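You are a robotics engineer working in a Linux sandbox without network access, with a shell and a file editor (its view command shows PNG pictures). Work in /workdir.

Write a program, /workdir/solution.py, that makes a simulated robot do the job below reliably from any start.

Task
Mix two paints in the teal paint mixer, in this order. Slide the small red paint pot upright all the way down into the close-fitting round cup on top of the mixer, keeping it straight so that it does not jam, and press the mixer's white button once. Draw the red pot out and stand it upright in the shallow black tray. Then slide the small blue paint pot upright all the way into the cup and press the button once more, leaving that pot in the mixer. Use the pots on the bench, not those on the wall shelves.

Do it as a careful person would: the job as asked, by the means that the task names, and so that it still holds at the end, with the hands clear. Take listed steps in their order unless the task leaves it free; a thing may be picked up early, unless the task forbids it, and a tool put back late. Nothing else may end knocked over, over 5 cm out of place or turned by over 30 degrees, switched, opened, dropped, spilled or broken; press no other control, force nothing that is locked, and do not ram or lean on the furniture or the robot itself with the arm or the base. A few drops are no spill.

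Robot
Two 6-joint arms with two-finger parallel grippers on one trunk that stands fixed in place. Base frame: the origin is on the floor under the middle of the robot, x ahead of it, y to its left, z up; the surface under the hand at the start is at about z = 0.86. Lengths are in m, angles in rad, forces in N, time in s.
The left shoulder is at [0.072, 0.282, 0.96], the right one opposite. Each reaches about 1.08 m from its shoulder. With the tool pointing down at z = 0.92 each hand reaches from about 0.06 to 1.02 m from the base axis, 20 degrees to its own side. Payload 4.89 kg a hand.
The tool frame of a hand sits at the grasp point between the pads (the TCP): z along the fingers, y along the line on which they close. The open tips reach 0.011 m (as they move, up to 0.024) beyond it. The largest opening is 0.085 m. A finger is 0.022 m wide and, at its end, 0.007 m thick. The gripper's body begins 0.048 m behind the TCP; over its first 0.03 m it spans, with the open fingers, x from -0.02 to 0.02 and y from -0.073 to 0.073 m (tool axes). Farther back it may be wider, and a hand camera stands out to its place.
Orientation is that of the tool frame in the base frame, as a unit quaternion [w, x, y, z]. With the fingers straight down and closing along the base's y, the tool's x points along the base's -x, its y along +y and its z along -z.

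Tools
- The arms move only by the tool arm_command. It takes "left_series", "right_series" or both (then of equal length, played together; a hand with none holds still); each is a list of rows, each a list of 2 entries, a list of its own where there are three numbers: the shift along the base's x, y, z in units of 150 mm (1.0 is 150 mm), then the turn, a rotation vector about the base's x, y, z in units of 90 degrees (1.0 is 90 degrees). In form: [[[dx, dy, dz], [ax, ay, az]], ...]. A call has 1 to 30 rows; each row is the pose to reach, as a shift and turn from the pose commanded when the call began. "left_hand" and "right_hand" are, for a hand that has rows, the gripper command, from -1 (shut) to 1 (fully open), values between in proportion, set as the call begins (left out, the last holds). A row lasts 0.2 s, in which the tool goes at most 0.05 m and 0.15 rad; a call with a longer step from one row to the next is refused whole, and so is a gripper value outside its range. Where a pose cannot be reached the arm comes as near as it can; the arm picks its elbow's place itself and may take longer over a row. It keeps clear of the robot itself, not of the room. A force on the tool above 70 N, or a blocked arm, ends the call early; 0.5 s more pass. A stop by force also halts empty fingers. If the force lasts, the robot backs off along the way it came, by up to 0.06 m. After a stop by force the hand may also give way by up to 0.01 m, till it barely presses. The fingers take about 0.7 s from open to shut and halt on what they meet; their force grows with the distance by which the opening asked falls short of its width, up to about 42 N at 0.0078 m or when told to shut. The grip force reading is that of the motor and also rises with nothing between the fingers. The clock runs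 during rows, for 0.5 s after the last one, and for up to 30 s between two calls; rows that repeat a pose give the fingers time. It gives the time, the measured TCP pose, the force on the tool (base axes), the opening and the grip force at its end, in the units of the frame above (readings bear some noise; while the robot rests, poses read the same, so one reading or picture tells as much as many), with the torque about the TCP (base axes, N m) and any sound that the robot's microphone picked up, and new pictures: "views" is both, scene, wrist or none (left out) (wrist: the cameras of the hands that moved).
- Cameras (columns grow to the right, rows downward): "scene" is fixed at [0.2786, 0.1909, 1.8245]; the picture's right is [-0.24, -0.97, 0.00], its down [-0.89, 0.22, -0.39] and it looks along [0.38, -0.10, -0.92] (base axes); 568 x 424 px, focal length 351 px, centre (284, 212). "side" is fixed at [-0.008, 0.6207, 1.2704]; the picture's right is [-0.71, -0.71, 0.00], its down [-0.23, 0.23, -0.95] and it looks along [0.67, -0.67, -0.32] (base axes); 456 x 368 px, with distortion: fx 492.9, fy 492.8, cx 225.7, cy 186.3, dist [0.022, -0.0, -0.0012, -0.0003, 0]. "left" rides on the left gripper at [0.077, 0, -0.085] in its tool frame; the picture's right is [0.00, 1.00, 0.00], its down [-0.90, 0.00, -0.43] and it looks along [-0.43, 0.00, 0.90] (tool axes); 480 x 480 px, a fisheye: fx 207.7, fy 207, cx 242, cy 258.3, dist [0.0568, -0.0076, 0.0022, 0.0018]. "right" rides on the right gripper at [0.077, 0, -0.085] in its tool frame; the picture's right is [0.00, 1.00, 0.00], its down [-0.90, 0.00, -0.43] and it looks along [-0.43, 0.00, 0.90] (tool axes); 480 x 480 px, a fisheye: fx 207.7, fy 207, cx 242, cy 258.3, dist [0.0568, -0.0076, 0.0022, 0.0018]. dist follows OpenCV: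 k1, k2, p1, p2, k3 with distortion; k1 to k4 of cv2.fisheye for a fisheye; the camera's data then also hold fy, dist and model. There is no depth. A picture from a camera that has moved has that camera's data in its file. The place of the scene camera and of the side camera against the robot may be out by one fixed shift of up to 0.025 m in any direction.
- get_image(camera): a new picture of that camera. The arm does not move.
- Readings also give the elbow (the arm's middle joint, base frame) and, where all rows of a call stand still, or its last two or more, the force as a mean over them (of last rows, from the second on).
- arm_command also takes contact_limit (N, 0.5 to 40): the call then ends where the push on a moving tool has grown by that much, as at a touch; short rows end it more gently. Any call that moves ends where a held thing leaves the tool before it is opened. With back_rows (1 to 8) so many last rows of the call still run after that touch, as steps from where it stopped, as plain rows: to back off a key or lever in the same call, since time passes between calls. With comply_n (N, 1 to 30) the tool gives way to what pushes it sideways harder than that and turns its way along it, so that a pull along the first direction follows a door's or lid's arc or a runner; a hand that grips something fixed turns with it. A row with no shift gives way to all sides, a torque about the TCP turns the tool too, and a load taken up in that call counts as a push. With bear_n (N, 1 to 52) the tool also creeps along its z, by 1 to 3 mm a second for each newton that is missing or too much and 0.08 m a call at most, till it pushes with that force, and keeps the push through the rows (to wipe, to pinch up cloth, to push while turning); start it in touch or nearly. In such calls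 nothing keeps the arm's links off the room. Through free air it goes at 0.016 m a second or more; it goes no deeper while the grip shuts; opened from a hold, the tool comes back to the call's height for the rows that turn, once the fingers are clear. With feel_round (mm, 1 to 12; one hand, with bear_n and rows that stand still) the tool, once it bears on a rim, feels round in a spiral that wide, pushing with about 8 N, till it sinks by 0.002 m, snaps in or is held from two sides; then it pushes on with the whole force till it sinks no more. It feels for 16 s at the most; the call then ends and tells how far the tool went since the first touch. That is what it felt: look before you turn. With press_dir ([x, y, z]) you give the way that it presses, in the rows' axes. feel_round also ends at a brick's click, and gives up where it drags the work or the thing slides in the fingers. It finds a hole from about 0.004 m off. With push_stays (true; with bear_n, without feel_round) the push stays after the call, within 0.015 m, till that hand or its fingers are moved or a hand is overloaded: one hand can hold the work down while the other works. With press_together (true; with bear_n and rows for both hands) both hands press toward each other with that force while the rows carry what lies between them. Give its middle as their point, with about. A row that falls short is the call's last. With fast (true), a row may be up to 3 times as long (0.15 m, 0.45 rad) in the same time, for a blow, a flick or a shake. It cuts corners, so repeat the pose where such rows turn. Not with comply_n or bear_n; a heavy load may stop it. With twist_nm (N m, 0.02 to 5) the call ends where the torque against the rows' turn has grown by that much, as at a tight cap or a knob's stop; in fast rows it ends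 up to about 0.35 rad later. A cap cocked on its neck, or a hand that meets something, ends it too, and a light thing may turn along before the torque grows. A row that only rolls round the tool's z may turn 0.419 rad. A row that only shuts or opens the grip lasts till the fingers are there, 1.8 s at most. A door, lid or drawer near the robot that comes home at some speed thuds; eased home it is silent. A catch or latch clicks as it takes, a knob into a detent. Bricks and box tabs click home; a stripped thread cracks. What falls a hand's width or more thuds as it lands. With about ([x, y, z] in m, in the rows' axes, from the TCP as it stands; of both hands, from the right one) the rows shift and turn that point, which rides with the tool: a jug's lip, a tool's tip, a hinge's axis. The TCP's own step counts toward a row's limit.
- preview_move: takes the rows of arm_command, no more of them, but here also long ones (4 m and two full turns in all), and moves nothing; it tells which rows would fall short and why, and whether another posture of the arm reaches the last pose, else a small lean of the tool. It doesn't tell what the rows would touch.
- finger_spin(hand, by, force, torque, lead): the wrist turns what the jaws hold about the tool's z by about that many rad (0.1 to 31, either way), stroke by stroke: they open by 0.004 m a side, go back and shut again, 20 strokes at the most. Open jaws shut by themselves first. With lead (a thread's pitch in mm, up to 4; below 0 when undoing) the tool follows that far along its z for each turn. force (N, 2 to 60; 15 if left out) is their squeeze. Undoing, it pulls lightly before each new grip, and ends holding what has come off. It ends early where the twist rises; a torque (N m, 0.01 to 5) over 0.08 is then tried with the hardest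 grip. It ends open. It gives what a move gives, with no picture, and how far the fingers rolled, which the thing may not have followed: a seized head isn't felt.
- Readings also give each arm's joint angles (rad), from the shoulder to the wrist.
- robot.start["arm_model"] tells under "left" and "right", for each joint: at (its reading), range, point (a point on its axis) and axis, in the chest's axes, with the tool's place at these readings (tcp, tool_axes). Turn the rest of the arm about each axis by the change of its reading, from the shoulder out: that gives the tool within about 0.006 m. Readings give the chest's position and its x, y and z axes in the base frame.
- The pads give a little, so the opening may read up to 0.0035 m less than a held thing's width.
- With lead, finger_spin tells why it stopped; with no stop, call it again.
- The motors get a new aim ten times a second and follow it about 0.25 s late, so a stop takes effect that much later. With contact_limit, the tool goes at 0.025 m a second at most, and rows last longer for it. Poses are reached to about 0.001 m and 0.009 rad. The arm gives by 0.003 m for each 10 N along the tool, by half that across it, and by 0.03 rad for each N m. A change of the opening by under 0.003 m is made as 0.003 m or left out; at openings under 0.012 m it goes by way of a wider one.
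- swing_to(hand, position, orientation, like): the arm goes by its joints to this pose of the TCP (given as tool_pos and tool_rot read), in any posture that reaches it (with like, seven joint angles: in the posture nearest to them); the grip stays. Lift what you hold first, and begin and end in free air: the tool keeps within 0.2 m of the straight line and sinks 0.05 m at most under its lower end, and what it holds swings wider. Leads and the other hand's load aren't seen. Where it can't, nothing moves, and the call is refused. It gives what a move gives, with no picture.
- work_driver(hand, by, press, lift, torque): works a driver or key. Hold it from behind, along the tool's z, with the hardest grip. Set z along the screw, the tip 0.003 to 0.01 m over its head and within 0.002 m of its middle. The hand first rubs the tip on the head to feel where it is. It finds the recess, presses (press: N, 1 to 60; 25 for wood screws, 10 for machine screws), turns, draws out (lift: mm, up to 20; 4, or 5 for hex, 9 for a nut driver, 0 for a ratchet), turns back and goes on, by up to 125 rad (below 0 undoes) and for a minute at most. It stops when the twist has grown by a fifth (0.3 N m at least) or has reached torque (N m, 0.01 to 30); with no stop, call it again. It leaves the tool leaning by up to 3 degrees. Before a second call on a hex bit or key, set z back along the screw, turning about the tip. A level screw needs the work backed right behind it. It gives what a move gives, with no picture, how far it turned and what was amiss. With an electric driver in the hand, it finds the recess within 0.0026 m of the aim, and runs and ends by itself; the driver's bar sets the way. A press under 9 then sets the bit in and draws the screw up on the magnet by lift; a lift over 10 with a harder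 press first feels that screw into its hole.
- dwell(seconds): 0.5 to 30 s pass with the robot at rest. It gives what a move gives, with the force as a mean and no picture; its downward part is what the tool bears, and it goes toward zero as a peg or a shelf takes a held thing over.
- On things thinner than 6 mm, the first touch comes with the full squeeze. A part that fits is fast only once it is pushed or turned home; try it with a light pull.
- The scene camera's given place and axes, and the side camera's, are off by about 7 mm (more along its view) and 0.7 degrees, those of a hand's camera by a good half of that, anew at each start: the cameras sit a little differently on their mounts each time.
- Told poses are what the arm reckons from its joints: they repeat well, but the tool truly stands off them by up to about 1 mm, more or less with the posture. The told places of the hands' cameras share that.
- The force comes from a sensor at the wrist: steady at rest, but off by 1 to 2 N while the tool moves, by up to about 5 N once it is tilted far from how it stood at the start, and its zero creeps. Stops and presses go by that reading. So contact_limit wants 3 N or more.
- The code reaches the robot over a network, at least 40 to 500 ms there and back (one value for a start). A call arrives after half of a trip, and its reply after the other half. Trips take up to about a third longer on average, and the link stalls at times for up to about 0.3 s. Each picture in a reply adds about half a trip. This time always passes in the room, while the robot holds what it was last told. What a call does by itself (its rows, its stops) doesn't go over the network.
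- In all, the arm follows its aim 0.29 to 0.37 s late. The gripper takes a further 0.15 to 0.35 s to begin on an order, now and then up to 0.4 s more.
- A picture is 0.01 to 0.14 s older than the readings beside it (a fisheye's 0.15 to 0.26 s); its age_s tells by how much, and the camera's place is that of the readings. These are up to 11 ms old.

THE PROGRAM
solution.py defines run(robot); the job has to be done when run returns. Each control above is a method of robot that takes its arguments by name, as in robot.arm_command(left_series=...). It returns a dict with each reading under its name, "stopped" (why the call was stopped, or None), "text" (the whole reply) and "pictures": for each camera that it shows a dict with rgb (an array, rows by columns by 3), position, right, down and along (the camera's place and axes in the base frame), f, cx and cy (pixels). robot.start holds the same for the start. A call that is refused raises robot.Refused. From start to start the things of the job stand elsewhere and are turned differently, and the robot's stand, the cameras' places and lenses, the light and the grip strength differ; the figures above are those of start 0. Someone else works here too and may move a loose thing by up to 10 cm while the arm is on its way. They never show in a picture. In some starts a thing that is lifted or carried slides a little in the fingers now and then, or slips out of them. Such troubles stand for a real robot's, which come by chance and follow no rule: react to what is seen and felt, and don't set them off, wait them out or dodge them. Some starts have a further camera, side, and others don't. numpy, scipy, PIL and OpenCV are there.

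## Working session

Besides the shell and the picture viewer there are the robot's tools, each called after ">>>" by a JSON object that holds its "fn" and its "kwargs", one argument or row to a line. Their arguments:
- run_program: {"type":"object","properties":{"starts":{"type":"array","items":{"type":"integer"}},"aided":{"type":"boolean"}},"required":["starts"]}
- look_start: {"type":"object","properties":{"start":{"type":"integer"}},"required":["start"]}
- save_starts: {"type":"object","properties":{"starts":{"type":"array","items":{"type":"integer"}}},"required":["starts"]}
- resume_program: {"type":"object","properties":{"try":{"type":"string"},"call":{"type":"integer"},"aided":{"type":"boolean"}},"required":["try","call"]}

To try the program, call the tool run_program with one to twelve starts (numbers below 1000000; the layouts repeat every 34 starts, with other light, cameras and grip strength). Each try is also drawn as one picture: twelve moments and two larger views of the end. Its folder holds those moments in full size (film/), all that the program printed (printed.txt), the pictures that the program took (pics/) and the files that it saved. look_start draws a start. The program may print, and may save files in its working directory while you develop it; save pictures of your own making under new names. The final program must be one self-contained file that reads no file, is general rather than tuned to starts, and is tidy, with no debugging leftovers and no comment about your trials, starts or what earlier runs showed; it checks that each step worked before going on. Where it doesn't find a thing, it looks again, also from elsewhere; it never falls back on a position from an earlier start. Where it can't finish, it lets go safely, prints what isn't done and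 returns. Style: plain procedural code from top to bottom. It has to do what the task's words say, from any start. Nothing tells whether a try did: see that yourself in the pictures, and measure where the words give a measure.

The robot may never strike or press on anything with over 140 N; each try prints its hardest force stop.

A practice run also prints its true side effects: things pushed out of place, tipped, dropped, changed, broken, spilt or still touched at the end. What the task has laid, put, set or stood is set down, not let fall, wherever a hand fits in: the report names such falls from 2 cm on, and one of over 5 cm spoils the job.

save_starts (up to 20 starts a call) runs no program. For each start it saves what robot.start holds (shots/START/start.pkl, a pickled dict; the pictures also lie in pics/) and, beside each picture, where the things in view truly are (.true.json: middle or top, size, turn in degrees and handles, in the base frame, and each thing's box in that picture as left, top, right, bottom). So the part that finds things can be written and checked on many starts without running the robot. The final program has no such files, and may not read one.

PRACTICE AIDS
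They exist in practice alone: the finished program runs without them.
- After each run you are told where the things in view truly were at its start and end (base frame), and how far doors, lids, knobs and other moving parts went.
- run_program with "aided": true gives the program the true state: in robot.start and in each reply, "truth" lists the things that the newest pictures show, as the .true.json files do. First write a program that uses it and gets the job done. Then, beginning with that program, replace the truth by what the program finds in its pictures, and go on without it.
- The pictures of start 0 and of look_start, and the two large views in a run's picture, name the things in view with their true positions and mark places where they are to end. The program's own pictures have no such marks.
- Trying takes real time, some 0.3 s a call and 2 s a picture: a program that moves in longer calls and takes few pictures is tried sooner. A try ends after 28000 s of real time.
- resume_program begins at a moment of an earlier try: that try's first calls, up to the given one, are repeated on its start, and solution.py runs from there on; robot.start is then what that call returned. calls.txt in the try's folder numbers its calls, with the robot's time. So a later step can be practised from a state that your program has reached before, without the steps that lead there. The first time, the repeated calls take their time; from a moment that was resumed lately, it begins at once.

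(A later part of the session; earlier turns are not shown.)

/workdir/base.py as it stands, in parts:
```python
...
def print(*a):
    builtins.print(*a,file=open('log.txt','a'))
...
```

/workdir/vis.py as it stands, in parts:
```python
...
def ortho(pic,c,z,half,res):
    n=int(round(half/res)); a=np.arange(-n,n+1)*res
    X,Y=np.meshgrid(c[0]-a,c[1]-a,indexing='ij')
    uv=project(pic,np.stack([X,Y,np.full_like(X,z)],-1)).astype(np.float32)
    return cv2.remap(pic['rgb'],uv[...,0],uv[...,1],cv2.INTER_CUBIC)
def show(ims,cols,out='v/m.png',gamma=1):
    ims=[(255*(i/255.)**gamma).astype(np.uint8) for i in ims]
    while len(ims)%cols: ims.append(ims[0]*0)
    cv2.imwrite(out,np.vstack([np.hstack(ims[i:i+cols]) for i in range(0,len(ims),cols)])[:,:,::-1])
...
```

>>> {"fn": "run_program", "kwargs": {
  "starts": [14,17,22,16,11,15],
  "aided": true
}}

```text
start 14: the program crashed; ended at 7 s after 3 calls; force stops 0; side effects: none; picture: runs/005_start14/film.png
truly, at the start (base frame, m): bright paint pot middle [0.591, 0.112, 0.883], turned -124.0 degrees; paint mixer cup top [0.985, -0.06, 0.926], turned -90.0 degrees; paint mixer shake button middle [0.915, -0.03, 0.923], slid to -0.0 (shut 0.0, open 0.002); badge tray inside top [0.622, -0.23, 0.863], turned 0.0 degrees; bright paint pot middle [0.593, 0.024, 0.883], turned 124.0 degrees; badge press lever middle [0.848, -0.25, 1.191], turned to -0.0 degrees (shut 0.0, open 35.0); badge tray middle [0.622, -0.23, 0.87], turned 0.0 degrees; badge press ram middle [0.87, -0.25, 1.043], slid to -0.0 (shut 0.0, open 0.087); badge blank middle [0.737, -0.29, 0.862], turned -90.0 degrees; badge blank middle [0.737, -0.21, 0.862], turned -90.0 degrees
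truly, at the end (base frame, m): bright paint pot middle [0.591, 0.112, 0.883], turned -124.0 degrees; paint mixer cup top [0.985, -0.06, 0.926], turned -90.0 degrees; paint mixer shake button middle [0.915, -0.03, 0.923], slid to -0.0 (shut 0.0, open 0.002); badge tray inside top [0.622, -0.23, 0.863], turned 0.0 degrees; bright paint pot middle [0.593, 0.024, 0.883], turned 124.0 degrees; badge tray middle [0.622, -0.23, 0.87], turned 0.0 degrees; raw robot casting middle [0.705, 0.16, 0.896], turned -90.0 degrees; sponge middle [0.57, 0.33, 0.876]
truly, parts that move: paint mixer shake button slides from 0 (shut) to 2 (open) mm: -0 at the start, -0 to -0 on the way, -0 at the end; badge press lever turns from 0 (shut) to 35 (open) degrees: -0 at the start, -0 to -0 on the way, -0 at the end; badge press ram slides from 0 (shut) to 87 (open) mm: -0 at the start, -0 to -0 on the way, -0 at the end
Traceback (most recent call last):
  File "solution.py", line 118, in run
    r1=snap(robot,tag='survey'); rs=snap(robot,'scene')
  File "solution.py", line 35, in snap
    PICS.append(dict(p,cam=cam,pos=S['r']['left_tool_pos'],rot=S['r']['left_tool_rot'],truth=r.get('truth'),gap=r['left_finger_gap'],t=r['time_s'],tag=tag)); PICS[-1].update(pos=r['left_tool_pos'],rot=r['left_tool_rot'])
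                                                                                                                ~^^^^^^^^^^^^^^^^^^^
KeyError: 'left_finger_gap'

start 17: the program crashed; ended at 7 s after 3 calls; force stops 0; side effects: none; picture: runs/005_start17/film.png
truly, at the start (base frame, m): bright paint pot middle [0.386, -0.062, 0.883], turned 179.0 degrees; paint mixer cup top [0.885, -0.01, 0.926], turned -90.0 degrees; paint mixer shake button middle [0.815, 0.02, 0.923], slid to -0.0 (shut 0.0, open 0.002); badge tray inside top [0.47, -0.218, 0.863], turned 0.0 degrees; bright paint pot middle [0.396, 0.006, 0.883], turned -133.0 degrees; badge press lever middle [0.748, -0.2, 1.191], turned to -0.0 degrees (shut 0.0, open 35.0); badge tray middle [0.47, -0.218, 0.87], turned 0.0 degrees; badge press ram middle [0.77, -0.2, 1.043], slid to -0.0 (shut 0.0, open 0.087); badge blank middle [0.585, -0.198, 0.862], turned -90.0 degrees; badge blank middle [0.585, -0.278, 0.862], turned -90.0 degrees
truly, at the end (base frame, m): bright paint pot middle [0.386, -0.062, 0.883], turned 179.0 degrees; paint mixer cup top [0.885, -0.01, 0.926], turned -90.0 degrees; paint mixer shake button middle [0.815, 0.02, 0.923], slid to -0.0 (shut 0.0, open 0.002); badge tray inside top [0.47, -0.218, 0.863], turned 0.0 degrees; bright paint pot middle [0.396, 0.006, 0.883], turned -133.0 degrees; badge tray middle [0.47, -0.218, 0.87], turned 0.0 degrees; bright paint pot middle [0.685, -0.058, 0.883], turned 0.0 degrees; badge blank middle [0.585, -0.198, 0.862], turned -90.0 degrees; raw robot casting middle [0.605, 0.21, 0.896], turned -90.0 degrees; badge press lever middle [0.748, -0.2, 1.191], turned to -0.0 degrees (shut 0.0, open 35.0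); badge press ram middle [0.77, -0.2, 1.043], slid to -0.0 (shut 0.0, open 0.087); night bus bagged disc middle [0.506, -0.549, 0.876], turned -86.0 degrees; badge blank middle [0.585, -0.278, 0.862], turned -90.0 degrees; slow tide bagged disc middle [0.505, -0.55, 0.865], turned -90.0 degrees; raw dragon casting middle [0.605, 0.3, 0.913], turned -90.0 degrees; disc mailer middle [0.475, -0.72, 0.868], turned -90.0 degrees
truly, parts that move: paint mixer shake button slides from 0 (shut) to 2 (open) mm: -0 at the start, -0 to -0 on the way, -0 at the end; badge press lever turns from 0 (shut) to 35 (open) degrees: -0 at the start, -0 to -0 on the way, -0 at the end; badge press ram slides from 0 (shut) to 87 (open) mm: -0 at the start, -0 to -0 on the way, -0 at the end
Traceback (most recent call last):
  File "solution.py", line 118, in run
    r1=snap(robot,tag='survey'); rs=snap(robot,'scene')
  File "solution.py", line 35, in snap
    PICS.append(dict(p,cam=cam,pos=S['r']['left_tool_pos'],rot=S['r']['left_tool_rot'],truth=r.get('truth'),gap=r['left_finger_gap'],t=r['time_s'],tag=tag)); PICS[-1].update(pos=r['left_tool_pos'],rot=r['left_tool_rot'])
                                                                                                                ~^^^^^^^^^^^^^^^^^^^
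KeyError: 'left_finger_gap'

start 22: the program crashed; ended at 7 s after 3 calls; force stops 0; side effects: none; picture: runs/005_start22/film.png
truly, at the start (base frame, m): bright paint pot middle [0.507, 0.091, 0.883], turned 21.0 degrees; paint mixer cup top [0.935, -0.01, 0.926], turned -90.0 degrees; paint mixer shake button middle [0.865, 0.02, 0.923], slid to -0.0 (shut 0.0, open 0.002); badge tray inside top [0.52, -0.221, 0.863], turned 0.0 degrees; bright paint pot middle [0.689, -0.15, 0.883], turned 32.0 degrees; badge press lever middle [0.798, -0.2, 1.191], turned to -0.0 degrees (shut 0.0, open 35.0); raw robot casting middle [0.655, 0.21, 0.896], turned -90.0 degrees; badge tray middle [0.52, -0.221, 0.87], turned 0.0 degrees; badge press ram middle [0.82, -0.2, 1.043], slid to -0.0 (shut 0.0, open 0.087); raw dragon casting middle [0.655, 0.3, 0.913], turned -90.0 degrees; badge blank middle [0.635, -0.281, 0.862], turned -90.0 degrees; sponge middle [0.52, 0.38, 0.876]; badge blank middle [0.635, -0.201, 0.862], turned -90.0 degrees; sleeve sealer dwell knob middle [0.75, -0.425, 0.919], turned to 0.0 degrees (shut 0.0, open 60.0)
truly, at the end (base frame, m): bright paint pot middle [0.507, 0.091, 0.883], turned 21.0 degrees; paint mixer cup top [0.935, -0.01, 0.926], turned -90.0 degrees; paint mixer shake button middle [0.865, 0.02, 0.923], slid to -0.0 (shut 0.0, open 0.002); badge tray inside top [0.52, -0.221, 0.863], turned 0.0 degrees; bright paint pot middle [0.689, -0.15, 0.883], turned 32.0 degrees; badge tray middle [0.52, -0.221, 0.87], turned 0.0 degrees; badge blank middle [0.635, -0.201, 0.862], turned -90.0 degrees; raw robot casting middle [0.655, 0.21, 0.896], turned -90.0 degrees; bright paint pot middle [0.735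, -0.061, 0.883], turned 0.0 degrees; badge press lever middle [0.798, -0.2, 1.191], turned to -0.0 degrees (shut 0.0, open 35.0); night bus bagged disc middle [0.556, -0.549, 0.876], turned -86.0 degrees; badge blank middle [0.635, -0.281, 0.862], turned -90.0 degrees; slow tide bagged disc middle [0.555, -0.55, 0.865], turned -90.0 degrees
truly, parts that move: paint mixer shake button slides from 0 (shut) to 2 (open) mm: -0 at the start, -0 to -0 on the way, -0 at the end; badge press lever turns from 0 (shut) to 35 (open) degrees: -0 at the start, -0 to -0 on the way, -0 at the end; badge press ram slides from 0 (shut) to 87 (open) mm: -0 at the start, -0 to -0 on the way, -0 at the end; sleeve sealer dwell knob turns from 0 (shut) to 60 (open) degrees: 0 at the start, 0 to 0 on the way, 0 at the end
Traceback (most recent call last):
  File "solution.py", line 118, in run
    r1=snap(robot,tag='survey'); rs=snap(robot,'scene')
  File "solution.py", line 35, in snap
    PICS.append(dict(p,cam=cam,pos=S['r']['left_tool_pos'],rot=S['r']['left_tool_rot'],truth=r.get('truth'),gap=r['left_finger_gap'],t=r['time_s'],tag=tag)); PICS[-1].update(pos=r['left_tool_pos'],rot=r['left_tool_rot'])
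                                                                                                                ~^^^^^^^^^^^^^^^^^^^
KeyError: 'left_finger_gap'

start 16: the program crashed; ended at 9 s after 3 calls; force stops 0; side effects: none; picture: runs/005_start16/film.png
truly, at the start (base frame, m): bright paint pot middle [0.433, 0.352, 0.883], turned 88.0 degrees; paint mixer cup top [0.935, -0.01, 0.926], turned -90.0 degrees; paint mixer shake button middle [0.865, 0.02, 0.923], slid to -0.0 (shut 0.0, open 0.002); badge tray inside top [0.52, -0.086, 0.863], turned 0.0 degrees; bright paint pot middle [0.64, 0.053, 0.883], turned -22.0 degrees; badge press lever middle [0.798, -0.2, 1.191], turned to -0.0 degrees (shut 0.0, open 35.0); badge tray middle [0.52, -0.086, 0.87], turned 0.0 degrees; badge blank middle [0.635, -0.146, 0.862], turned -90.0 degrees; badge blank middle [0.635, -0.066, 0.862], turned -90.0 degrees; badge press ram middle [0.82, -0.2, 1.043], slid to -0.0 (shut 0.0, open 0.087); raw robot casting middle [0.655, 0.21, 0.896], turned -90.0 degrees; sponge middle [0.52, 0.38, 0.876]; raw dragon casting middle [0.655, 0.3, 0.913], turned -90.0 degrees
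truly, at the end (base frame, m): bright paint pot middle [0.433, 0.352, 0.883], turned 88.0 degrees; paint mixer cup top [0.935, -0.01, 0.926], turned -90.0 degrees; paint mixer shake button middle [0.865, 0.02, 0.923], slid to -0.0 (shut 0.0, open 0.002); badge tray inside top [0.52, -0.086, 0.863], turned 0.0 degrees; bright paint pot middle [0.64, 0.053, 0.883], turned -22.0 degrees; badge tray middle [0.52, -0.086, 0.87], turned 0.0 degrees; badge blank middle [0.635, -0.066, 0.862], turned -90.0 degrees; badge blank middle [0.635, -0.146, 0.862], turned -90.0 degrees; raw robot casting middle [0.655, 0.21, 0.896], turned -90.0 degrees; bright paint pot middle [0.735, 0.074, 0.883], turned 0.0 degrees; badge press lever middle [0.798, -0.2, 1.191], turned to -0.0 degrees (shut 0.0, open 35.0); night bus bagged disc middle [0.556, -0.549, 0.876], turned -86.0 degrees; slow tide bagged disc middle [0.555, -0.55, 0.865], turned -90.0 degrees
truly, parts that move: paint mixer shake button slides from 0 (shut) to 2 (open) mm: -0 at the start, -0 to -0 on the way, -0 at the end; badge press lever turns from 0 (shut) to 35 (open) degrees: -0 at the start, -0 to -0 on the way, -0 at the end; badge press ram slides from 0 (shut) to 87 (open) mm: -0 at the start, -0 to -0 on the way, -0 at the end
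Traceback (most recent call last):
  File "solution.py", line 118, in run
    r1=snap(robot,tag='survey'); rs=snap(robot,'scene')
  File "solution.py", line 35, in snap
    PICS.append(dict(p,cam=cam,pos=S['r']['left_tool_pos'],rot=S['r']['left_tool_rot'],truth=r.get('truth'),gap=r['left_finger_gap'],t=r['time_s'],tag=tag)); PICS[-1].update(pos=r['left_tool_pos'],rot=r['left_tool_rot'])
                                                                                                                ~^^^^^^^^^^^^^^^^^^^
KeyError: 'left_finger_gap'

start 11: the program crashed; ended at 7 s after 3 calls; force stops 0; side effects: none; picture: runs/005_start11/film.png
truly, at the start (base frame, m): bright paint pot middle [0.478, -0.082, 0.883], turned 102.0 degrees; paint mixer cup top [0.935, -0.01, 0.926], turned -90.0 degrees; paint mixer shake button middle [0.865, 0.02, 0.923], slid to -0.0 (shut 0.0, open 0.002); badge tray inside top [0.52, -0.255, 0.863], turned 0.0 degrees; bright paint pot middle [0.719, 0.09, 0.883], turned 172.0 degrees; raw robot casting middle [0.655, 0.21, 0.896], turned -90.0 degrees; raw dragon casting middle [0.655, 0.3, 0.913], turned -90.0 degrees; sponge middle [0.52, 0.38, 0.876]; curing box start button middle [0.77, 0.28, 0.903], slid to -0.0 (shut 0.0, open 0.002); curing box hood middle [0.914, 0.21, 0.985], turned to -0.0 degrees (shut 0.0, open 85.0); water jug middle [0.595, 0.52, 0.932], turned -90.0 degrees; badge press lever middle [0.798, -0.2, 1.191], turned to -0.0 degrees (shut 0.0, open 35.0)
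truly, at the end (base frame, m): bright paint pot middle [0.478, -0.082, 0.883], turned 102.0 degrees; paint mixer cup top [0.935, -0.01, 0.926], turned -90.0 degrees; paint mixer shake button middle [0.865, 0.02, 0.923], slid to -0.0 (shut 0.0, open 0.002); badge tray inside top [0.52, -0.255, 0.863], turned 0.0 degrees; bright paint pot middle [0.719, 0.09, 0.883], turned 172.0 degrees; badge tray middle [0.52, -0.255, 0.87], turned 0.0 degrees; raw robot casting middle [0.655, 0.21, 0.896], turned -90.0 degrees; bright paint pot middle [0.735, -0.095, 0.883], turned 0.0 degrees; badge blank middle [0.635, -0.235, 0.862], turned -90.0 degrees; badge press lever middle [0.798, -0.2, 1.191], turned to -0.0 degrees (shut 0.0, open 35.0); night bus bagged disc middle [0.556, -0.549, 0.876], turned -86.0 degrees; slow tide bagged disc middle [0.555, -0.55, 0.865], turned -90.0 degrees
truly, parts that move: paint mixer shake button slides from 0 (shut) to 2 (open) mm: -0 at the start, -0 to -0 on the way, -0 at the end; curing box start button slides from 0 (shut) to 2 (open) mm: -0 at the start, -0 to -0 on the way, -0 at the end; curing box hood turns from 0 (shut) to 85 (open) degrees: -0 at the start, -0 to -0 on the way, -0 at the end; badge press lever turns from 0 (shut) to 35 (open) degrees: -0 at the start, -0 to -0 on the way, -0 at the end
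Traceback (most recent call last):
  File "solution.py", line 118, in run
    r1=snap(robot,tag='survey'); rs=snap(robot,'scene')
  File "solution.py", line 35, in snap
    PICS.append(dict(p,cam=cam,pos=S['r']['left_tool_pos'],rot=S['r']['left_tool_rot'],truth=r.get('truth'),gap=r['left_finger_gap'],t=r['time_s'],tag=tag)); PICS[-1].update(pos=r['left_tool_pos'],rot=r['left_tool_rot'])
                                                                                                                ~^^^^^^^^^^^^^^^^^^^
KeyError: 'left_finger_gap'

start 15: the program crashed; ended at 7 s after 3 calls; force stops 0; side effects: none; picture: runs/005_start15/film.png
truly, at the start (base frame, m): bright paint pot middle [0.659, 0.107, 0.883], turned -113.0 degrees; paint mixer cup top [0.885, -0.01, 0.926], turned -90.0 degrees; paint mixer shake button middle [0.815, 0.02, 0.923], slid to -0.0 (shut 0.0, open 0.002); badge tray inside top [0.515, -0.18, 0.863], turned 0.0 degrees; bright paint pot middle [0.548, -0.029, 0.883], turned -177.0 degrees; badge press lever middle [0.748, -0.2, 1.191], turned to -0.0 degrees (shut 0.0, open 35.0); raw robot casting middle [0.605, 0.21, 0.896], turned -90.0 degrees; raw dragon casting middle [0.605, 0.3, 0.913], turned -90.0 degrees; badge press ram middle [0.77, -0.2, 1.043], slid to -0.0 (shut 0.0, open 0.087); badge tray middle [0.515, -0.18, 0.87], turned 0.0 degrees; sponge middle [0.47, 0.38, 0.876]; curing box start button middle [0.72, 0.28, 0.903], slid to -0.0 (shut 0.0, open 0.002)
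truly, at the end (base frame, m): bright paint pot middle [0.659, 0.107, 0.883], turned -113.0 degrees; paint mixer cup top [0.885, -0.01, 0.926], turned -90.0 degrees; paint mixer shake button middle [0.815, 0.02, 0.923], slid to -0.0 (shut 0.0, open 0.002); badge tray inside top [0.515, -0.18, 0.863], turned 0.0 degrees; bright paint pot middle [0.548, -0.029, 0.883], turned -177.0 degrees; badge tray middle [0.515, -0.18, 0.87], turned 0.0 degrees; raw robot casting middle [0.605, 0.21, 0.896], turned -90.0 degrees; badge blank middle [0.63, -0.16, 0.862], turned -90.0 degrees; badge press lever middle [0.748, -0.2, 1.191], turned to -0.0 degrees (shut 0.0, open 35.0); bright paint pot middle [0.73, -0.02, 0.883], turned 0.0 degrees; badge press ram middle [0.77, -0.2, 1.043], slid to -0.0 (shut 0.0, open 0.087); night bus bagged disc middle [0.506, -0.549, 0.876], turned -86.0 degrees; badge blank middle [0.63, -0.24, 0.862], turned -90.0 degrees; slow tide bagged disc middle [0.505, -0.55, 0.865], turned -90.0 degrees; raw dragon casting middle [0.605, 0.3, 0.913], turned -90.0 degrees; disc mailer middle [0.475, -0.72, 0.868], turned -90.0 degrees
truly, parts that move: paint mixer shake button slides from 0 (shut) to 2 (open) mm: -0 at the start, -0 to -0 on the way, -0 at the end; badge press lever turns from 0 (shut) to 35 (open) degrees: -0 at the start, -0 to -0 on the way, -0 at the end; badge press ram slides from 0 (shut) to 87 (open) mm: -0 at the start, -0 to -0 on the way, -0 at the end; curing box start button slides from 0 (shut) to 2 (open) mm: -0 at the start, -0 to -0 on the way, -0 at the end
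Traceback (most recent call last):
  File "solution.py", line 118, in run
    r1=snap(robot,tag='survey'); rs=snap(robot,'scene')
  File "solution.py", line 35, in snap
    PICS.append(dict(p,cam=cam,pos=S['r']['left_tool_pos'],rot=S['r']['left_tool_rot'],truth=r.get('truth'),gap=r['left_finger_gap'],t=r['time_s'],tag=tag)); PICS[-1].update(pos=r['left_tool_pos'],rot=r['left_tool_rot'])
                                                                                                                ~^^^^^^^^^^^^^^^^^^^
KeyError: 'left_finger_gap'
```

```bash
cd /workdir; for f in base.py solution.py; do sed -i "s/gap=r\['left_finger_gap'\],t=r\['time_s'\],tag=tag)); PICS\[-1\].update(.*/gap=S['r']['left_finger_gap'],t=S['r']['time_s'],tag=tag))/" $f; done; grep -n "PICS.append" solution.py; cp solution.py aided1.py
```

```text
35:    PICS.append(dict(p,cam=cam,pos=S['r']['left_tool_pos'],rot=S['r']['left_tool_rot'],truth=r.get('truth'),gap=S['r']['left_finger_gap'],t=S['r']['time_s'],tag=tag))
```

>>> {"fn": "run_program", "kwargs": {
  "starts": [14,17,22,16,11,15],
  "aided": true
}}

```text
start 14: the program ran to its end; ended at 112 s after 92 calls; force stops 0; side effects: none; picture: runs/006_start14/film.png
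truly, at the start (base frame, m): bright paint pot middle [0.591, 0.112, 0.883], turned -124.0 degrees; paint mixer cup top [0.985, -0.06, 0.926], turned -90.0 degrees; paint mixer shake button middle [0.915, -0.03, 0.923], slid to -0.0 (shut 0.0, open 0.002); badge tray inside top [0.622, -0.23, 0.863], turned 0.0 degrees; bright paint pot middle [0.593, 0.024, 0.883], turned 124.0 degrees; badge press lever middle [0.848, -0.25, 1.191], turned to -0.0 degrees (shut 0.0, open 35.0); badge tray middle [0.622, -0.23, 0.87], turned 0.0 degrees; badge press ram middle [0.87, -0.25, 1.043], slid to -0.0 (shut 0.0, open 0.087); badge blank middle [0.737, -0.29, 0.862], turned -90.0 degrees; badge blank middle [0.737, -0.21, 0.862], turned -90.0 degrees
truly, at the end (base frame, m): bright paint pot middle [0.622, -0.23, 0.887], turned 176.0 degrees; paint mixer cup top [0.985, -0.06, 0.926], turned -161.0 degrees; paint mixer shake button middle [0.915, -0.03, 0.923], slid to -0.0 (shut 0.0, open 0.002); badge tray inside top [0.622, -0.23, 0.863], turned 0.0 degrees; bright paint pot middle [0.985, -0.06, 0.949], turned 89.0 degrees; bright paint pot middle [0.837, -0.07, 0.883], turned 0.0 degrees; badge press ram middle [0.87, -0.25, 1.043], slid to -0.0 (shut 0.0, open 0.087); paint mixer spinning cup middle [0.985, -0.06, 0.929], turned to 70.7 degrees (shut 0.0, open 360.0); badge blank middle [0.737, -0.21, 0.862], turned -90.0 degrees; badge press lever middle [0.848, -0.25, 1.191], turned to -0.0 degrees (shut 0.0, open 35.0); raw robot casting middle [0.705, 0.16, 0.896], turned -90.0 degrees; badge tray middle [0.622, -0.23, 0.87], turned 0.0 degrees; badge blank middle [0.737, -0.29, 0.862], turned -90.0 degrees; curing box hood middle [0.964, 0.16, 0.985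], turned to -0.0 degrees (shut 0.0, open 85.0); curing box start button middle [0.82, 0.23, 0.903], slid to -0.0 (shut 0.0, open 0.002); raw dragon casting middle [0.705, 0.25, 0.913], turned -90.0 degrees
truly, parts that move: paint mixer shake button slides from 0 (shut) to 2 (open) mm: -0 at the start, -0 to 2.5 on the way, -0 at the end; badge press lever turns from 0 (shut) to 35 (open) degrees: -0 at the start, -0 to -0 on the way, -0 at the end; badge press ram slides from 0 (shut) to 87 (open) mm: -0 at the start, -0 to -0 on the way, -0 at the end; curing box start button slides from 0 (shut) to 2 (open) mm: -0 at the start, -0 to -0 on the way, -0 at the end; paint mixer spinning cup turns from 0 (shut) to 360 (open) degrees: 0 at the start, -128.4 to 399.6 on the way, 70.7 at the end; curing box hood turns from 0 (shut) to 85 (open) degrees: -0 at the start, -0 to -0 on the way, -0 at the end; sleeve sealer dwell knob turns from 0 (shut) to 60 (open) degrees: 0 at the start, 0 to 0 on the way, 0 at the end

start 17: the program ran to its end; ended at 106 s after 92 calls; force stops 0; side effects: none; picture: runs/006_start17/film.png
truly, at the start (base frame, m): bright paint pot middle [0.386, -0.062, 0.883], turned 179.0 degrees; paint mixer cup top [0.885, -0.01, 0.926], turned -90.0 degrees; paint mixer shake button middle [0.815, 0.02, 0.923], slid to -0.0 (shut 0.0, open 0.002); badge tray inside top [0.47, -0.218, 0.863], turned 0.0 degrees; bright paint pot middle [0.396, 0.006, 0.883], turned -133.0 degrees; badge press lever middle [0.748, -0.2, 1.191], turned to -0.0 degrees (shut 0.0, open 35.0); badge tray middle [0.47, -0.218, 0.87], turned 0.0 degrees; badge press ram middle [0.77, -0.2, 1.043], slid to -0.0 (shut 0.0, open 0.087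); badge blank middle [0.585, -0.198, 0.862], turned -90.0 degrees; badge blank middle [0.585, -0.278, 0.862], turned -90.0 degrees
truly, at the end (base frame, m): bright paint pot middle [0.47, -0.218, 0.887], turned -162.0 degrees; paint mixer cup top [0.885, -0.01, 0.926], turned 62.0 degrees; paint mixer shake button middle [0.815, 0.02, 0.923], slid to -0.0 (shut 0.0, open 0.002); badge tray inside top [0.47, -0.218, 0.863], turned 0.0 degrees; bright paint pot middle [0.886, -0.01, 0.949], turned -31.0 degrees; bright paint pot middle [0.685, -0.058, 0.883], turned 0.0 degrees; badge press ram middle [0.77, -0.2, 1.043], slid to -0.0 (shut 0.0, open 0.087); paint mixer spinning cup middle [0.885, -0.01, 0.929], turned to 927.6 degrees (shut 0.0, open 360.0); badge press lever middle [0.748, -0.2, 1.191], turned to -0.0 degrees (shut 0.0, open 35.0); badge blank middle [0.585, -0.198, 0.862], turned -90.0 degrees; raw robot casting middle [0.605, 0.21, 0.896], turned -90.0 degrees; curing box hood middle [0.864, 0.21, 0.985], turned to -0.0 degrees (shut 0.0, open 85.0); curing box start button middle [0.72, 0.28, 0.903], slid to -0.0 (shut 0.0, open 0.002); badge blank middle [0.585, -0.278, 0.862], turned -90.0 degrees; badge tray middle [0.47, -0.218, 0.87], turned 0.0 degrees; raw dragon casting middle [0.605, 0.3, 0.913], turned -90.0 degrees
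truly, parts that move: paint mixer shake button slides from 0 (shut) to 2 (open) mm: -0 at the start, -0 to 2.5 on the way, -0 at the end; badge press lever turns from 0 (shut) to 35 (open) degrees: -0 at the start, -0 to -0 on the way, -0 at the end; badge press ram slides from 0 (shut) to 87 (open) mm: -0 at the start, -0 to -0 on the way, -0 at the end; curing box start button slides from 0 (shut) to 2 (open) mm: -0 at the start, -0 to -0 on the way, -0 at the end; curing box hood turns from 0 (shut) to 85 (open) degrees: -0 at the start, -0 to -0 on the way, -0 at the end; paint mixer spinning cup turns from 0 (shut) to 360 (open) degrees: 0 at the start, 0 to 927.6 on the way, 927.6 at the end; sleeve sealer dwell knob turns from 0 (shut) to 60 (open) degrees: 0 at the start, 0 to 0 on the way, 0 at the end

start 22: the program ran to its end; ended at 101 s after 92 calls; force stops 0; side effects: none; picture: runs/006_start22/film.png
truly, at the start (base frame, m): bright paint pot middle [0.507, 0.091, 0.883], turned 21.0 degrees; paint mixer cup top [0.935, -0.01, 0.926], turned -90.0 degrees; paint mixer shake button middle [0.865, 0.02, 0.923], slid to -0.0 (shut 0.0, open 0.002); badge tray inside top [0.52, -0.221, 0.863], turned 0.0 degrees; bright paint pot middle [0.689, -0.15, 0.883], turned 32.0 degrees; badge press lever middle [0.798, -0.2, 1.191], turned to -0.0 degrees (shut 0.0, open 35.0); raw robot casting middle [0.655, 0.21, 0.896], turned -90.0 degrees; badge tray middle [0.52, -0.221, 0.87], turned 0.0 degrees; badge press ram middle [0.82, -0.2, 1.043], slid to -0.0 (shut 0.0, open 0.087); raw dragon casting middle [0.655, 0.3, 0.913], turned -90.0 degrees; badge blank middle [0.635, -0.281, 0.862], turned -90.0 degrees; sponge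 middle [0.52, 0.38, 0.876]; badge blank middle [0.635, -0.201, 0.862], turned -90.0 degrees; sleeve sealer dwell knob middle [0.75, -0.425, 0.919], turned to 0.0 degrees (shut 0.0, open 60.0)
truly, at the end (base frame, m): bright paint pot middle [0.521, -0.221, 0.887], turned -78.0 degrees; paint mixer cup top [0.935, -0.01, 0.926], turned 58.0 degrees; paint mixer shake button middle [0.865, 0.02, 0.923], slid to -0.0 (shut 0.0, open 0.002); badge tray inside top [0.52, -0.221, 0.863], turned 0.0 degrees; bright paint pot middle [0.935, -0.01, 0.949], turned -103.0 degrees; bright paint pot middle [0.735, -0.061, 0.883], turned 0.0 degrees; badge press ram middle [0.82, -0.2, 1.043], slid to -0.0 (shut 0.0, open 0.087); paint mixer spinning cup middle [0.935, -0.01, 0.929], turned to -1228.1 degrees (shut 0.0, open 360.0); badge press lever middle [0.798, -0.2, 1.191], turned to -0.0 degrees (shut 0.0, open 35.0); badge blank middle [0.635, -0.201, 0.862], turned -90.0 degrees; raw robot casting middle [0.655, 0.21, 0.896], turned -90.0 degrees; curing box hood middle [0.914, 0.21, 0.985], turned to -0.0 degrees (shut 0.0, open 85.0); curing box start button middle [0.77, 0.28, 0.903], slid to -0.0 (shut 0.0, open 0.002); badge blank middle [0.635, -0.281, 0.862], turned -90.0 degrees; badge tray middle [0.52, -0.221, 0.87], turned 0.0 degrees; raw dragon casting middle [0.655, 0.3, 0.913], turned -90.0 degrees
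truly, parts that move: paint mixer shake button slides from 0 (shut) to 2 (open) mm: -0 at the start, -0 to 2.5 on the way, -0 at the end; badge press lever turns from 0 (shut) to 35 (open) degrees: -0 at the start, -0 to -0 on the way, -0 at the end; badge press ram slides from 0 (shut) to 87 (open) mm: -0 at the start, -0 to -0 on the way, -0 at the end; sleeve sealer dwell knob turns from 0 (shut) to 60 (open) degrees: 0 at the start, 0 to 0 on the way, 0 at the end; curing box start button slides from 0 (shut) to 2 (open) mm: -0 at the start, -0 to -0 on the way, -0 at the end; paint mixer spinning cup turns from 0 (shut) to 360 (open) degrees: 0 at the start, -1228.1 to 0.2 on the way, -1228.1 at the end; curing box hood turns from 0 (shut) to 85 (open) degrees: -0 at the start, -0 to -0 on the way, -0 at the end

start 16: the program ran to its end; ended at 139 s after 92 calls; force stops 0; side effects: none; picture: runs/006_start16/film.png
truly, at the start (base frame, m): bright paint pot middle [0.433, 0.352, 0.883], turned 88.0 degrees; paint mixer cup top [0.935, -0.01, 0.926], turned -90.0 degrees; paint mixer shake button middle [0.865, 0.02, 0.923], slid to -0.0 (shut 0.0, open 0.002); badge tray inside top [0.52, -0.086, 0.863], turned 0.0 degrees; bright paint pot middle [0.64, 0.053, 0.883], turned -22.0 degrees; badge press lever middle [0.798, -0.2, 1.191], turned to -0.0 degrees (shut 0.0, open 35.0); badge tray middle [0.52, -0.086, 0.87], turned 0.0 degrees; badge blank middle [0.635, -0.146, 0.862], turned -90.0 degrees; badge blank middle [0.635, -0.066, 0.862], turned -90.0 degrees; badge press ram middle [0.82, -0.2, 1.043], slid to -0.0 (shut 0.0, open 0.087); raw robot casting middle [0.655, 0.21, 0.896], turned -90.0 degrees; sponge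 middle [0.52, 0.38, 0.876]; raw dragon casting middle [0.655, 0.3, 0.913], turned -90.0 degrees
truly, at the end (base frame, m): bright paint pot middle [0.52, -0.086, 0.887], turned -61.0 degrees; paint mixer cup top [0.935, -0.01, 0.926], turned -133.0 degrees; paint mixer shake button middle [0.865, 0.02, 0.923], slid to -0.0 (shut 0.0, open 0.002); badge tray inside top [0.52, -0.086, 0.863], turned 0.0 degrees; bright paint pot middle [0.935, -0.009, 0.949], turned 44.0 degrees; bright paint pot middle [0.735, 0.074, 0.883], turned 0.0 degrees; badge blank middle [0.635, -0.066, 0.862], turned -90.0 degrees; badge press ram middle [0.82, -0.2, 1.043], slid to -0.0 (shut 0.0, open 0.087); paint mixer spinning cup middle [0.935, -0.01, 0.929], turned to 402.7 degrees (shut 0.0, open 360.0); badge blank middle [0.635, -0.146, 0.862], turned -90.0 degrees; badge press lever middle [0.798, -0.2, 1.191], turned to -0.0 degrees (shut 0.0, open 35.0); raw robot casting middle [0.655, 0.21, 0.896], turned -90.0 degrees; badge tray middle [0.52, -0.086, 0.87], turned 0.0 degrees; curing box hood middle [0.914, 0.21, 0.985], turned to -0.0 degrees (shut 0.0, open 85.0); curing box start button middle [0.77, 0.28, 0.903], slid to -0.0 (shut 0.0, open 0.002); raw dragon casting middle [0.655, 0.3, 0.913], turned -90.0 degrees
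truly, parts that move: paint mixer shake button slides from 0 (shut) to 2 (open) mm: -0 at the start, -0 to 2.5 on the way, -0 at the end; badge press lever turns from 0 (shut) to 35 (open) degrees: -0 at the start, -0 to -0 on the way, -0 at the end; badge press ram slides from 0 (shut) to 87 (open) mm: -0 at the start, -0 to -0 on the way, -0 at the end; curing box start button slides from 0 (shut) to 2 (open) mm: -0 at the start, -0 to -0 on the way, -0 at the end; paint mixer spinning cup turns from 0 (shut) to 360 (open) degrees: 0 at the start, 0 to 1287.3 on the way, 402.7 at the end; curing box hood turns from 0 (shut) to 85 (open) degrees: -0 at the start, -0 to -0 on the way, -0 at the end; ultrasonic bath start button slides from 0 (shut) to 2 (open) mm: -0 at the start, -0 to -0 on the way, -0 at the end; sleeve sealer dwell knob turns from 0 (shut) to 60 (open) degrees: 0 at the start, 0 to 0 on the way, 0 at the end

start 11: the program ran to its end; ended at 103 s after 92 calls; force stops 0; side effects: none; picture: runs/006_start11/film.png
truly, at the start (base frame, m): bright paint pot middle [0.478, -0.082, 0.883], turned 102.0 degrees; paint mixer cup top [0.935, -0.01, 0.926], turned -90.0 degrees; paint mixer shake button middle [0.865, 0.02, 0.923], slid to -0.0 (shut 0.0, open 0.002); badge tray inside top [0.52, -0.255, 0.863], turned 0.0 degrees; bright paint pot middle [0.719, 0.09, 0.883], turned 172.0 degrees; raw robot casting middle [0.655, 0.21, 0.896], turned -90.0 degrees; raw dragon casting middle [0.655, 0.3, 0.913], turned -90.0 degrees; sponge middle [0.52, 0.38, 0.876]; curing box start button middle [0.77, 0.28, 0.903], slid to -0.0 (shut 0.0, open 0.002); curing box hood middle [0.914, 0.21, 0.985], turned to -0.0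 degrees (shut 0.0, open 85.0); water jug middle [0.595, 0.52, 0.932], turned -90.0 degrees; badge press lever middle [0.798, -0.2, 1.191], turned to -0.0 degrees (shut 0.0, open 35.0)
truly, at the end (base frame, m): bright paint pot middle [0.52, -0.256, 0.887], turned -160.0 degrees; paint mixer cup top [0.935, -0.01, 0.926], turned -148.0 degrees; paint mixer shake button middle [0.865, 0.02, 0.923], slid to -0.0 (shut 0.0, open 0.002); badge tray inside top [0.52, -0.255, 0.863], turned 0.0 degrees; bright paint pot middle [0.934, -0.01, 0.949], turned -13.0 degrees; bright paint pot middle [0.735, -0.095, 0.883], turned 0.0 degrees; badge press ram middle [0.82, -0.2, 1.043], slid to -0.0 (shut 0.0, open 0.087); paint mixer spinning cup middle [0.935, -0.01, 0.929], turned to -302.4 degrees (shut 0.0, open 360.0); badge press lever middle [0.798, -0.2, 1.191], turned to -0.0 degrees (shut 0.0, open 35.0); raw robot casting middle [0.655, 0.21, 0.896], turned -90.0 degrees; curing box hood middle [0.914, 0.21, 0.985], turned to -0.0 degrees (shut 0.0, open 85.0); badge blank middle [0.635, -0.235, 0.862], turned -90.0 degrees; curing box start button middle [0.77, 0.28, 0.903], slid to -0.0 (shut 0.0, open 0.002); raw dragon casting middle [0.655, 0.3, 0.913], turned -90.0 degrees; badge blank middle [0.635, -0.315, 0.862], turned -90.0 degrees; badge tray middle [0.52, -0.255, 0.87], turned 0.0 degrees
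truly, parts that move: paint mixer shake button slides from 0 (shut) to 2 (open) mm: -0 at the start, -0 to 2.5 on the way, -0 at the end; curing box start button slides from 0 (shut) to 2 (open) mm: -0 at the start, -0 to -0 on the way, -0 at the end; curing box hood turns from 0 (shut) to 85 (open) degrees: -0 at the start, -0 to -0 on the way, -0 at the end; badge press lever turns from 0 (shut) to 35 (open) degrees: -0 at the start, -0 to -0 on the way, -0 at the end; badge press ram slides from 0 (shut) to 87 (open) mm: -0 at the start, -0 to -0 on the way, -0 at the end; paint mixer spinning cup turns from 0 (shut) to 360 (open) degrees: 0 at the start, -600 to 507 on the way, -302.4 at the end; sleeve sealer dwell knob turns from 0 (shut) to 60 (open) degrees: 0 at the start, 0 to 0 on the way, 0 at the end; ultrasonic bath start button slides from 0 (shut) to 2 (open) mm: -0 at the start, -0 to -0 on the way, -0 at the end

start 15: the program ran to its end; ended at 99 s after 92 calls; force stops 0; side effects: none; picture: runs/006_start15/film.png
truly, at the start (base frame, m): bright paint pot middle [0.659, 0.107, 0.883], turned -113.0 degrees; paint mixer cup top [0.885, -0.01, 0.926], turned -90.0 degrees; paint mixer shake button middle [0.815, 0.02, 0.923], slid to -0.0 (shut 0.0, open 0.002); badge tray inside top [0.515, -0.18, 0.863], turned 0.0 degrees; bright paint pot middle [0.548, -0.029, 0.883], turned -177.0 degrees; badge press lever middle [0.748, -0.2, 1.191], turned to -0.0 degrees (shut 0.0, open 35.0); raw robot casting middle [0.605, 0.21, 0.896], turned -90.0 degrees; raw dragon casting middle [0.605, 0.3, 0.913], turned -90.0 degrees; badge press ram middle [0.77, -0.2, 1.043], slid to -0.0 (shut 0.0, open 0.087); badge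 tray middle [0.515, -0.18, 0.87], turned 0.0 degrees; sponge middle [0.47, 0.38, 0.876]; curing box start button middle [0.72, 0.28, 0.903], slid to -0.0 (shut 0.0, open 0.002)
truly, at the end (base frame, m): bright paint pot middle [0.515, -0.18, 0.887], turned 149.0 degrees; paint mixer cup top [0.885, -0.01, 0.926], turned 120.0 degrees; paint mixer shake button middle [0.815, 0.02, 0.923], slid to -0.0 (shut 0.0, open 0.002); badge tray inside top [0.515, -0.18, 0.863], turned 0.0 degrees; bright paint pot middle [0.885, -0.01, 0.949], turned 108.0 degrees; bright paint pot middle [0.73, -0.02, 0.883], turned 0.0 degrees; badge press ram middle [0.77, -0.2, 1.043], slid to -0.0 (shut 0.0, open 0.087); paint mixer spinning cup middle [0.885, -0.01, 0.929], turned to -209.7 degrees (shut 0.0, open 360.0); badge blank middle [0.63, -0.16, 0.862], turned -90.0 degrees; badge press lever middle [0.748, -0.2, 1.191], turned to -0.0 degrees (shut 0.0, open 35.0); raw robot casting middle [0.605, 0.21, 0.896], turned -90.0 degrees; curing box hood middle [0.864, 0.21, 0.985], turned to -0.0 degrees (shut 0.0, open 85.0); badge blank middle [0.63, -0.24, 0.862], turned -90.0 degrees; badge tray middle [0.515, -0.18, 0.87], turned 0.0 degrees; curing box start button middle [0.72, 0.28, 0.903], slid to -0.0 (shut 0.0, open 0.002); raw dragon casting middle [0.605, 0.3, 0.913], turned -90.0 degrees
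truly, parts that move: paint mixer shake button slides from 0 (shut) to 2 (open) mm: -0 at the start, -0 to 2.5 on the way, -0 at the end; badge press lever turns from 0 (shut) to 35 (open) degrees: -0 at the start, -0 to -0 on the way, -0 at the end; badge press ram slides from 0 (shut) to 87 (open) mm: -0 at the start, -0 to -0 on the way, -0 at the end; curing box start button slides from 0 (shut) to 2 (open) mm: -0 at the start, -0 to -0 on the way, -0 at the end; curing box hood turns from 0 (shut) to 85 (open) degrees: -0 at the start, -0 to -0 on the way, -0 at the end; paint mixer spinning cup turns from 0 (shut) to 360 (open) degrees: 0 at the start, -404.4 to 439.3 on the way, -209.7 at the end; sleeve sealer dwell knob turns from 0 (shut) to 60 (open) degrees: 0 at the start, 0 to 0 on the way, 0 at the end
```

```bash
cd /workdir; for s in 14 17 22 16 11 15; do echo == $s; grep -E "^   pot|^put|^press|^pitch" runs/006_start$s/log.txt | python3 -c "
import sys,re
prev=None
for l in sys.stdin:
    if l.startswith('   pot'):
        m=re.search(r'tilt (\S+) yaw (\S+) rel \[(.*)\]',l); v=[round(float(x)*1000) for x in m.group(3).split()]
        if v[2]>-40: print('(%s|%d,%d,%d)'%(m.group(1),*v),end=' ')
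    elif l.startswith('pitch'): print(l[:14])
    else:
        m=re.search(r'(\w+) t \S+ \[\S+ \S+ (\S+)\] F \[\S+ \S+ (\S+)\]',l); print('\n ',m.groups(),'stopped' in l,l.split('[')[-1].strip(),end=' ')
print()
"; done; grep -c "stop None" runs/006_start*/log.txt;  grep -h "stop " runs/006_start*/log.txt | grep -v "stop None" | grep -v "^put" | cut -c1-300
```

```text
== 14
pitch 54 -4 {'
(0|8,0,-21) (0|8,0,-21) (0|8,0,-21) (1|7,0,-21) (0|8,0,-20) (1|7,0,-22) 
  ('put', '0.9703', '1.7') True ] (2|6,0,-20) (0|6,0,-21) 
  ('press', '0.9449', '9.7') False 'heard: click'] (0|7,0,-21) (0|7,0,-21) (1|7,0,-21) (1|7,0,-22) (1|7,0,-22) (1|7,0,-22) 
  ('put', '0.909', '1.8') True ] (1|7,0,-22) (0|7,0,-22) (0|7,0,-21) (0|7,0,-21) (0|7,0,-21) (1|6,0,-21) (0|7,0,-22) (0|7,0,-20) 
  ('put', '0.9703', '2.3') True ] (0|7,0,-21) (0|7,0,-21) 
  ('press', '0.9452', '8.8') False 'heard: click'] 
== 17
pitch 38 -4 {'
(0|8,0,-21) (0|8,0,-21) (0|7,-1,-21) (0|8,-1,-21) (1|6,0,-21) (1|8,0,-22) 
  ('put', '0.9705', '0.3') True ] (1|7,0,-20) (0|7,0,-21) 
  ('press', '0.9484', '6.7') False 'heard: click'] (0|7,0,-22) (0|7,0,-22) (1|7,0,-21) (0|7,0,-20) (0|7,0,-21) (1|7,0,-21) 
  ('put', '0.9085', '0.2') True ] (0|7,0,-22) (0|7,0,-22) (0|7,0,-21) (0|7,-1,-21) (0|6,0,-21) (0|6,0,-21) (1|7,0,-25) (0|7,0,-26) 
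  ('put', '0.9742', '-0.1') True ] (0|7,-1,-24) (0|7,-1,-25) 
  ('press', '0.9482', '7.9') False 'heard: click'] 
== 22
pitch 38 -4 {'
(0|7,0,-22) (0|7,0,-22) (0|7,0,-22) (0|8,0,-21) (1|7,0,-22) (0|8,0,-22) 
  ('put', '0.9709', '1.4') True ] (0|7,0,-22) (0|7,0,-22) 
  ('press', '0.9484', '8.1') False 'heard: click'] (0|7,0,-21) (0|8,0,-22) (1|8,0,-21) (0|7,1,-22) (0|8,0,-21) (0|8,0,-21) 
  ('put', '0.9082', '1.7') True ] (0|8,0,-21) (0|8,0,-21) (0|7,0,-21) (0|8,0,-21) (0|7,0,-22) (0|7,0,-21) (0|8,0,-22) (1|7,0,-21) 
  ('put', '0.971', '1.9') True ] (0|7,0,-22) (0|7,0,-22) 
  ('press', '0.9485', '8.7') False 'heard: click'] 
== 16
pitch 38 -4 {'
(0|7,0,-21) (0|7,0,-21) (1|7,0,-22) (0|7,1,-22) (1|8,1,-20) (0|8,0,-21) 
  ('put', '0.9701', '1.3') True ] (0|8,1,-20) (0|8,0,-21) 
  ('press', '0.9482', '7.3') False 'heard: click'] (0|8,0,-21) (0|7,0,-21) (0|7,0,-21) (0|8,1,-21) (0|7,0,-21) (0|8,1,-21) 
  ('put', '0.9077', '1.3') True ] (0|7,0,-21) (0|7,0,-21) (0|7,0,-21) (0|7,1,-21) (0|7,0,-21) (0|7,0,-21) (1|7,1,-22) (0|8,1,-21) 
  ('put', '0.9699', '1.6') True ] (0|8,1,-21) (0|7,1,-21) 
  ('press', '0.9484', '7.0') False 'heard: click'] 
== 11
pitch 38 -4 {'
(0|7,0,-21) (0|7,-1,-21) (1|7,-1,-21) (0|6,0,-21) (0|7,-1,-21) (0|7,0,-22) 
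  ('put', '0.9703', '0.3') True ] (0|7,-1,-21) (0|7,-1,-21) 
  ('press', '0.948', '6.7') False 'heard: click'] (0|7,0,-21) (0|7,-1,-20) (1|8,0,-20) (1|7,0,-20) (1|7,0,-21) (1|7,0,-20) 
  ('put', '0.9078', '1.2') True ] (1|7,0,-21) (0|7,0,-21) (0|8,0,-21) (0|8,0,-21) (0|8,0,-20) (0|8,0,-21) (0|7,-1,-20) (0|8,0,-22) 
  ('put', '0.9703', '0.7') True ] (0|8,0,-20) (0|8,0,-21) 
  ('press', '0.948', '7.8') False 'heard: click'] 
== 15
pitch 38 -4 {'
(0|7,-1,-21) (0|7,0,-21) (1|7,0,-21) (0|7,1,-20) (0|7,1,-20) (1|7,0,-20) 
  ('put', '0.9697', '0.3') True ] (0|7,0,-21) (0|7,0,-21) 
  ('press', '0.948', '7.0') False 'heard: click'] (0|7,-1,-21) (0|7,0,-20) (1|7,0,-20) (0|7,0,-20) (1|7,0,-20) (1|8,0,-20) 
  ('put', '0.9074', '1.1') True ] (0|7,0,-20) (0|7,0,-20) (0|7,0,-21) (0|7,0,-22) (0|7,0,-22) (0|7,0,-22) (0|7,1,-21) (1|8,0,-22) 
  ('put', '0.9708', '1.3') True ] (0|7,0,-22) (0|7,0,-22) 
  ('press', '0.9481', '8.5') False 'heard: click'] 
runs/006_start11/log.txt:46
runs/006_start14/log.txt:46
runs/006_start15/log.txt:46
runs/006_start16/log.txt:46
runs/006_start17/log.txt:46
runs/006_start22/log.txt:46
```

```bash
cd /workdir; cat > data.py <<'E'
import pickle, glob, json, numpy as np
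def starts():
    for s in sorted(int(x.split('/')[1]) for x in glob.glob('shots/*')):
        d=pickle.load(open(f'shots/{s}/start.pkl','rb')); th={}
        for f in glob.glob(f'shots/{s}/pics/*.true.json'):
            for t in json.load(open(f))['things']: th[(t['name'],tuple(t.get('centre',t.get('top'))))]=t
        yield s,d,list(th.values())
def runs(pat='runs/006*'):
    for r in sorted(glob.glob(pat)):
        try: yield r,pickle.load(open(r+'/pics.pkl','rb'))
        except FileNotFoundError: pass
E
python3 - <<'E'
from vis import *; from data import *
rows=[]
for s,d,th in starts():
    ims=[]
    pots=[t for t in th if t['name']=='bright paint pot' and t['yaw']!=0.0][:2]
    cup=[t for t in th if t['name']=='paint mixer cup'][0]
    for cam in('scene','left'):
        for t in pots: ims.append(ortho(d['pictures'][cam],t['centre'],0.906,0.05,0.001))
    ims.append(ortho(d['pictures']['scene'],np.array(cup['top'])-[.03,0,0],0.92,0.1,0.002))
    rows.append(np.hstack(ims))
show(rows,3)
E
```

```text
(no output)
```

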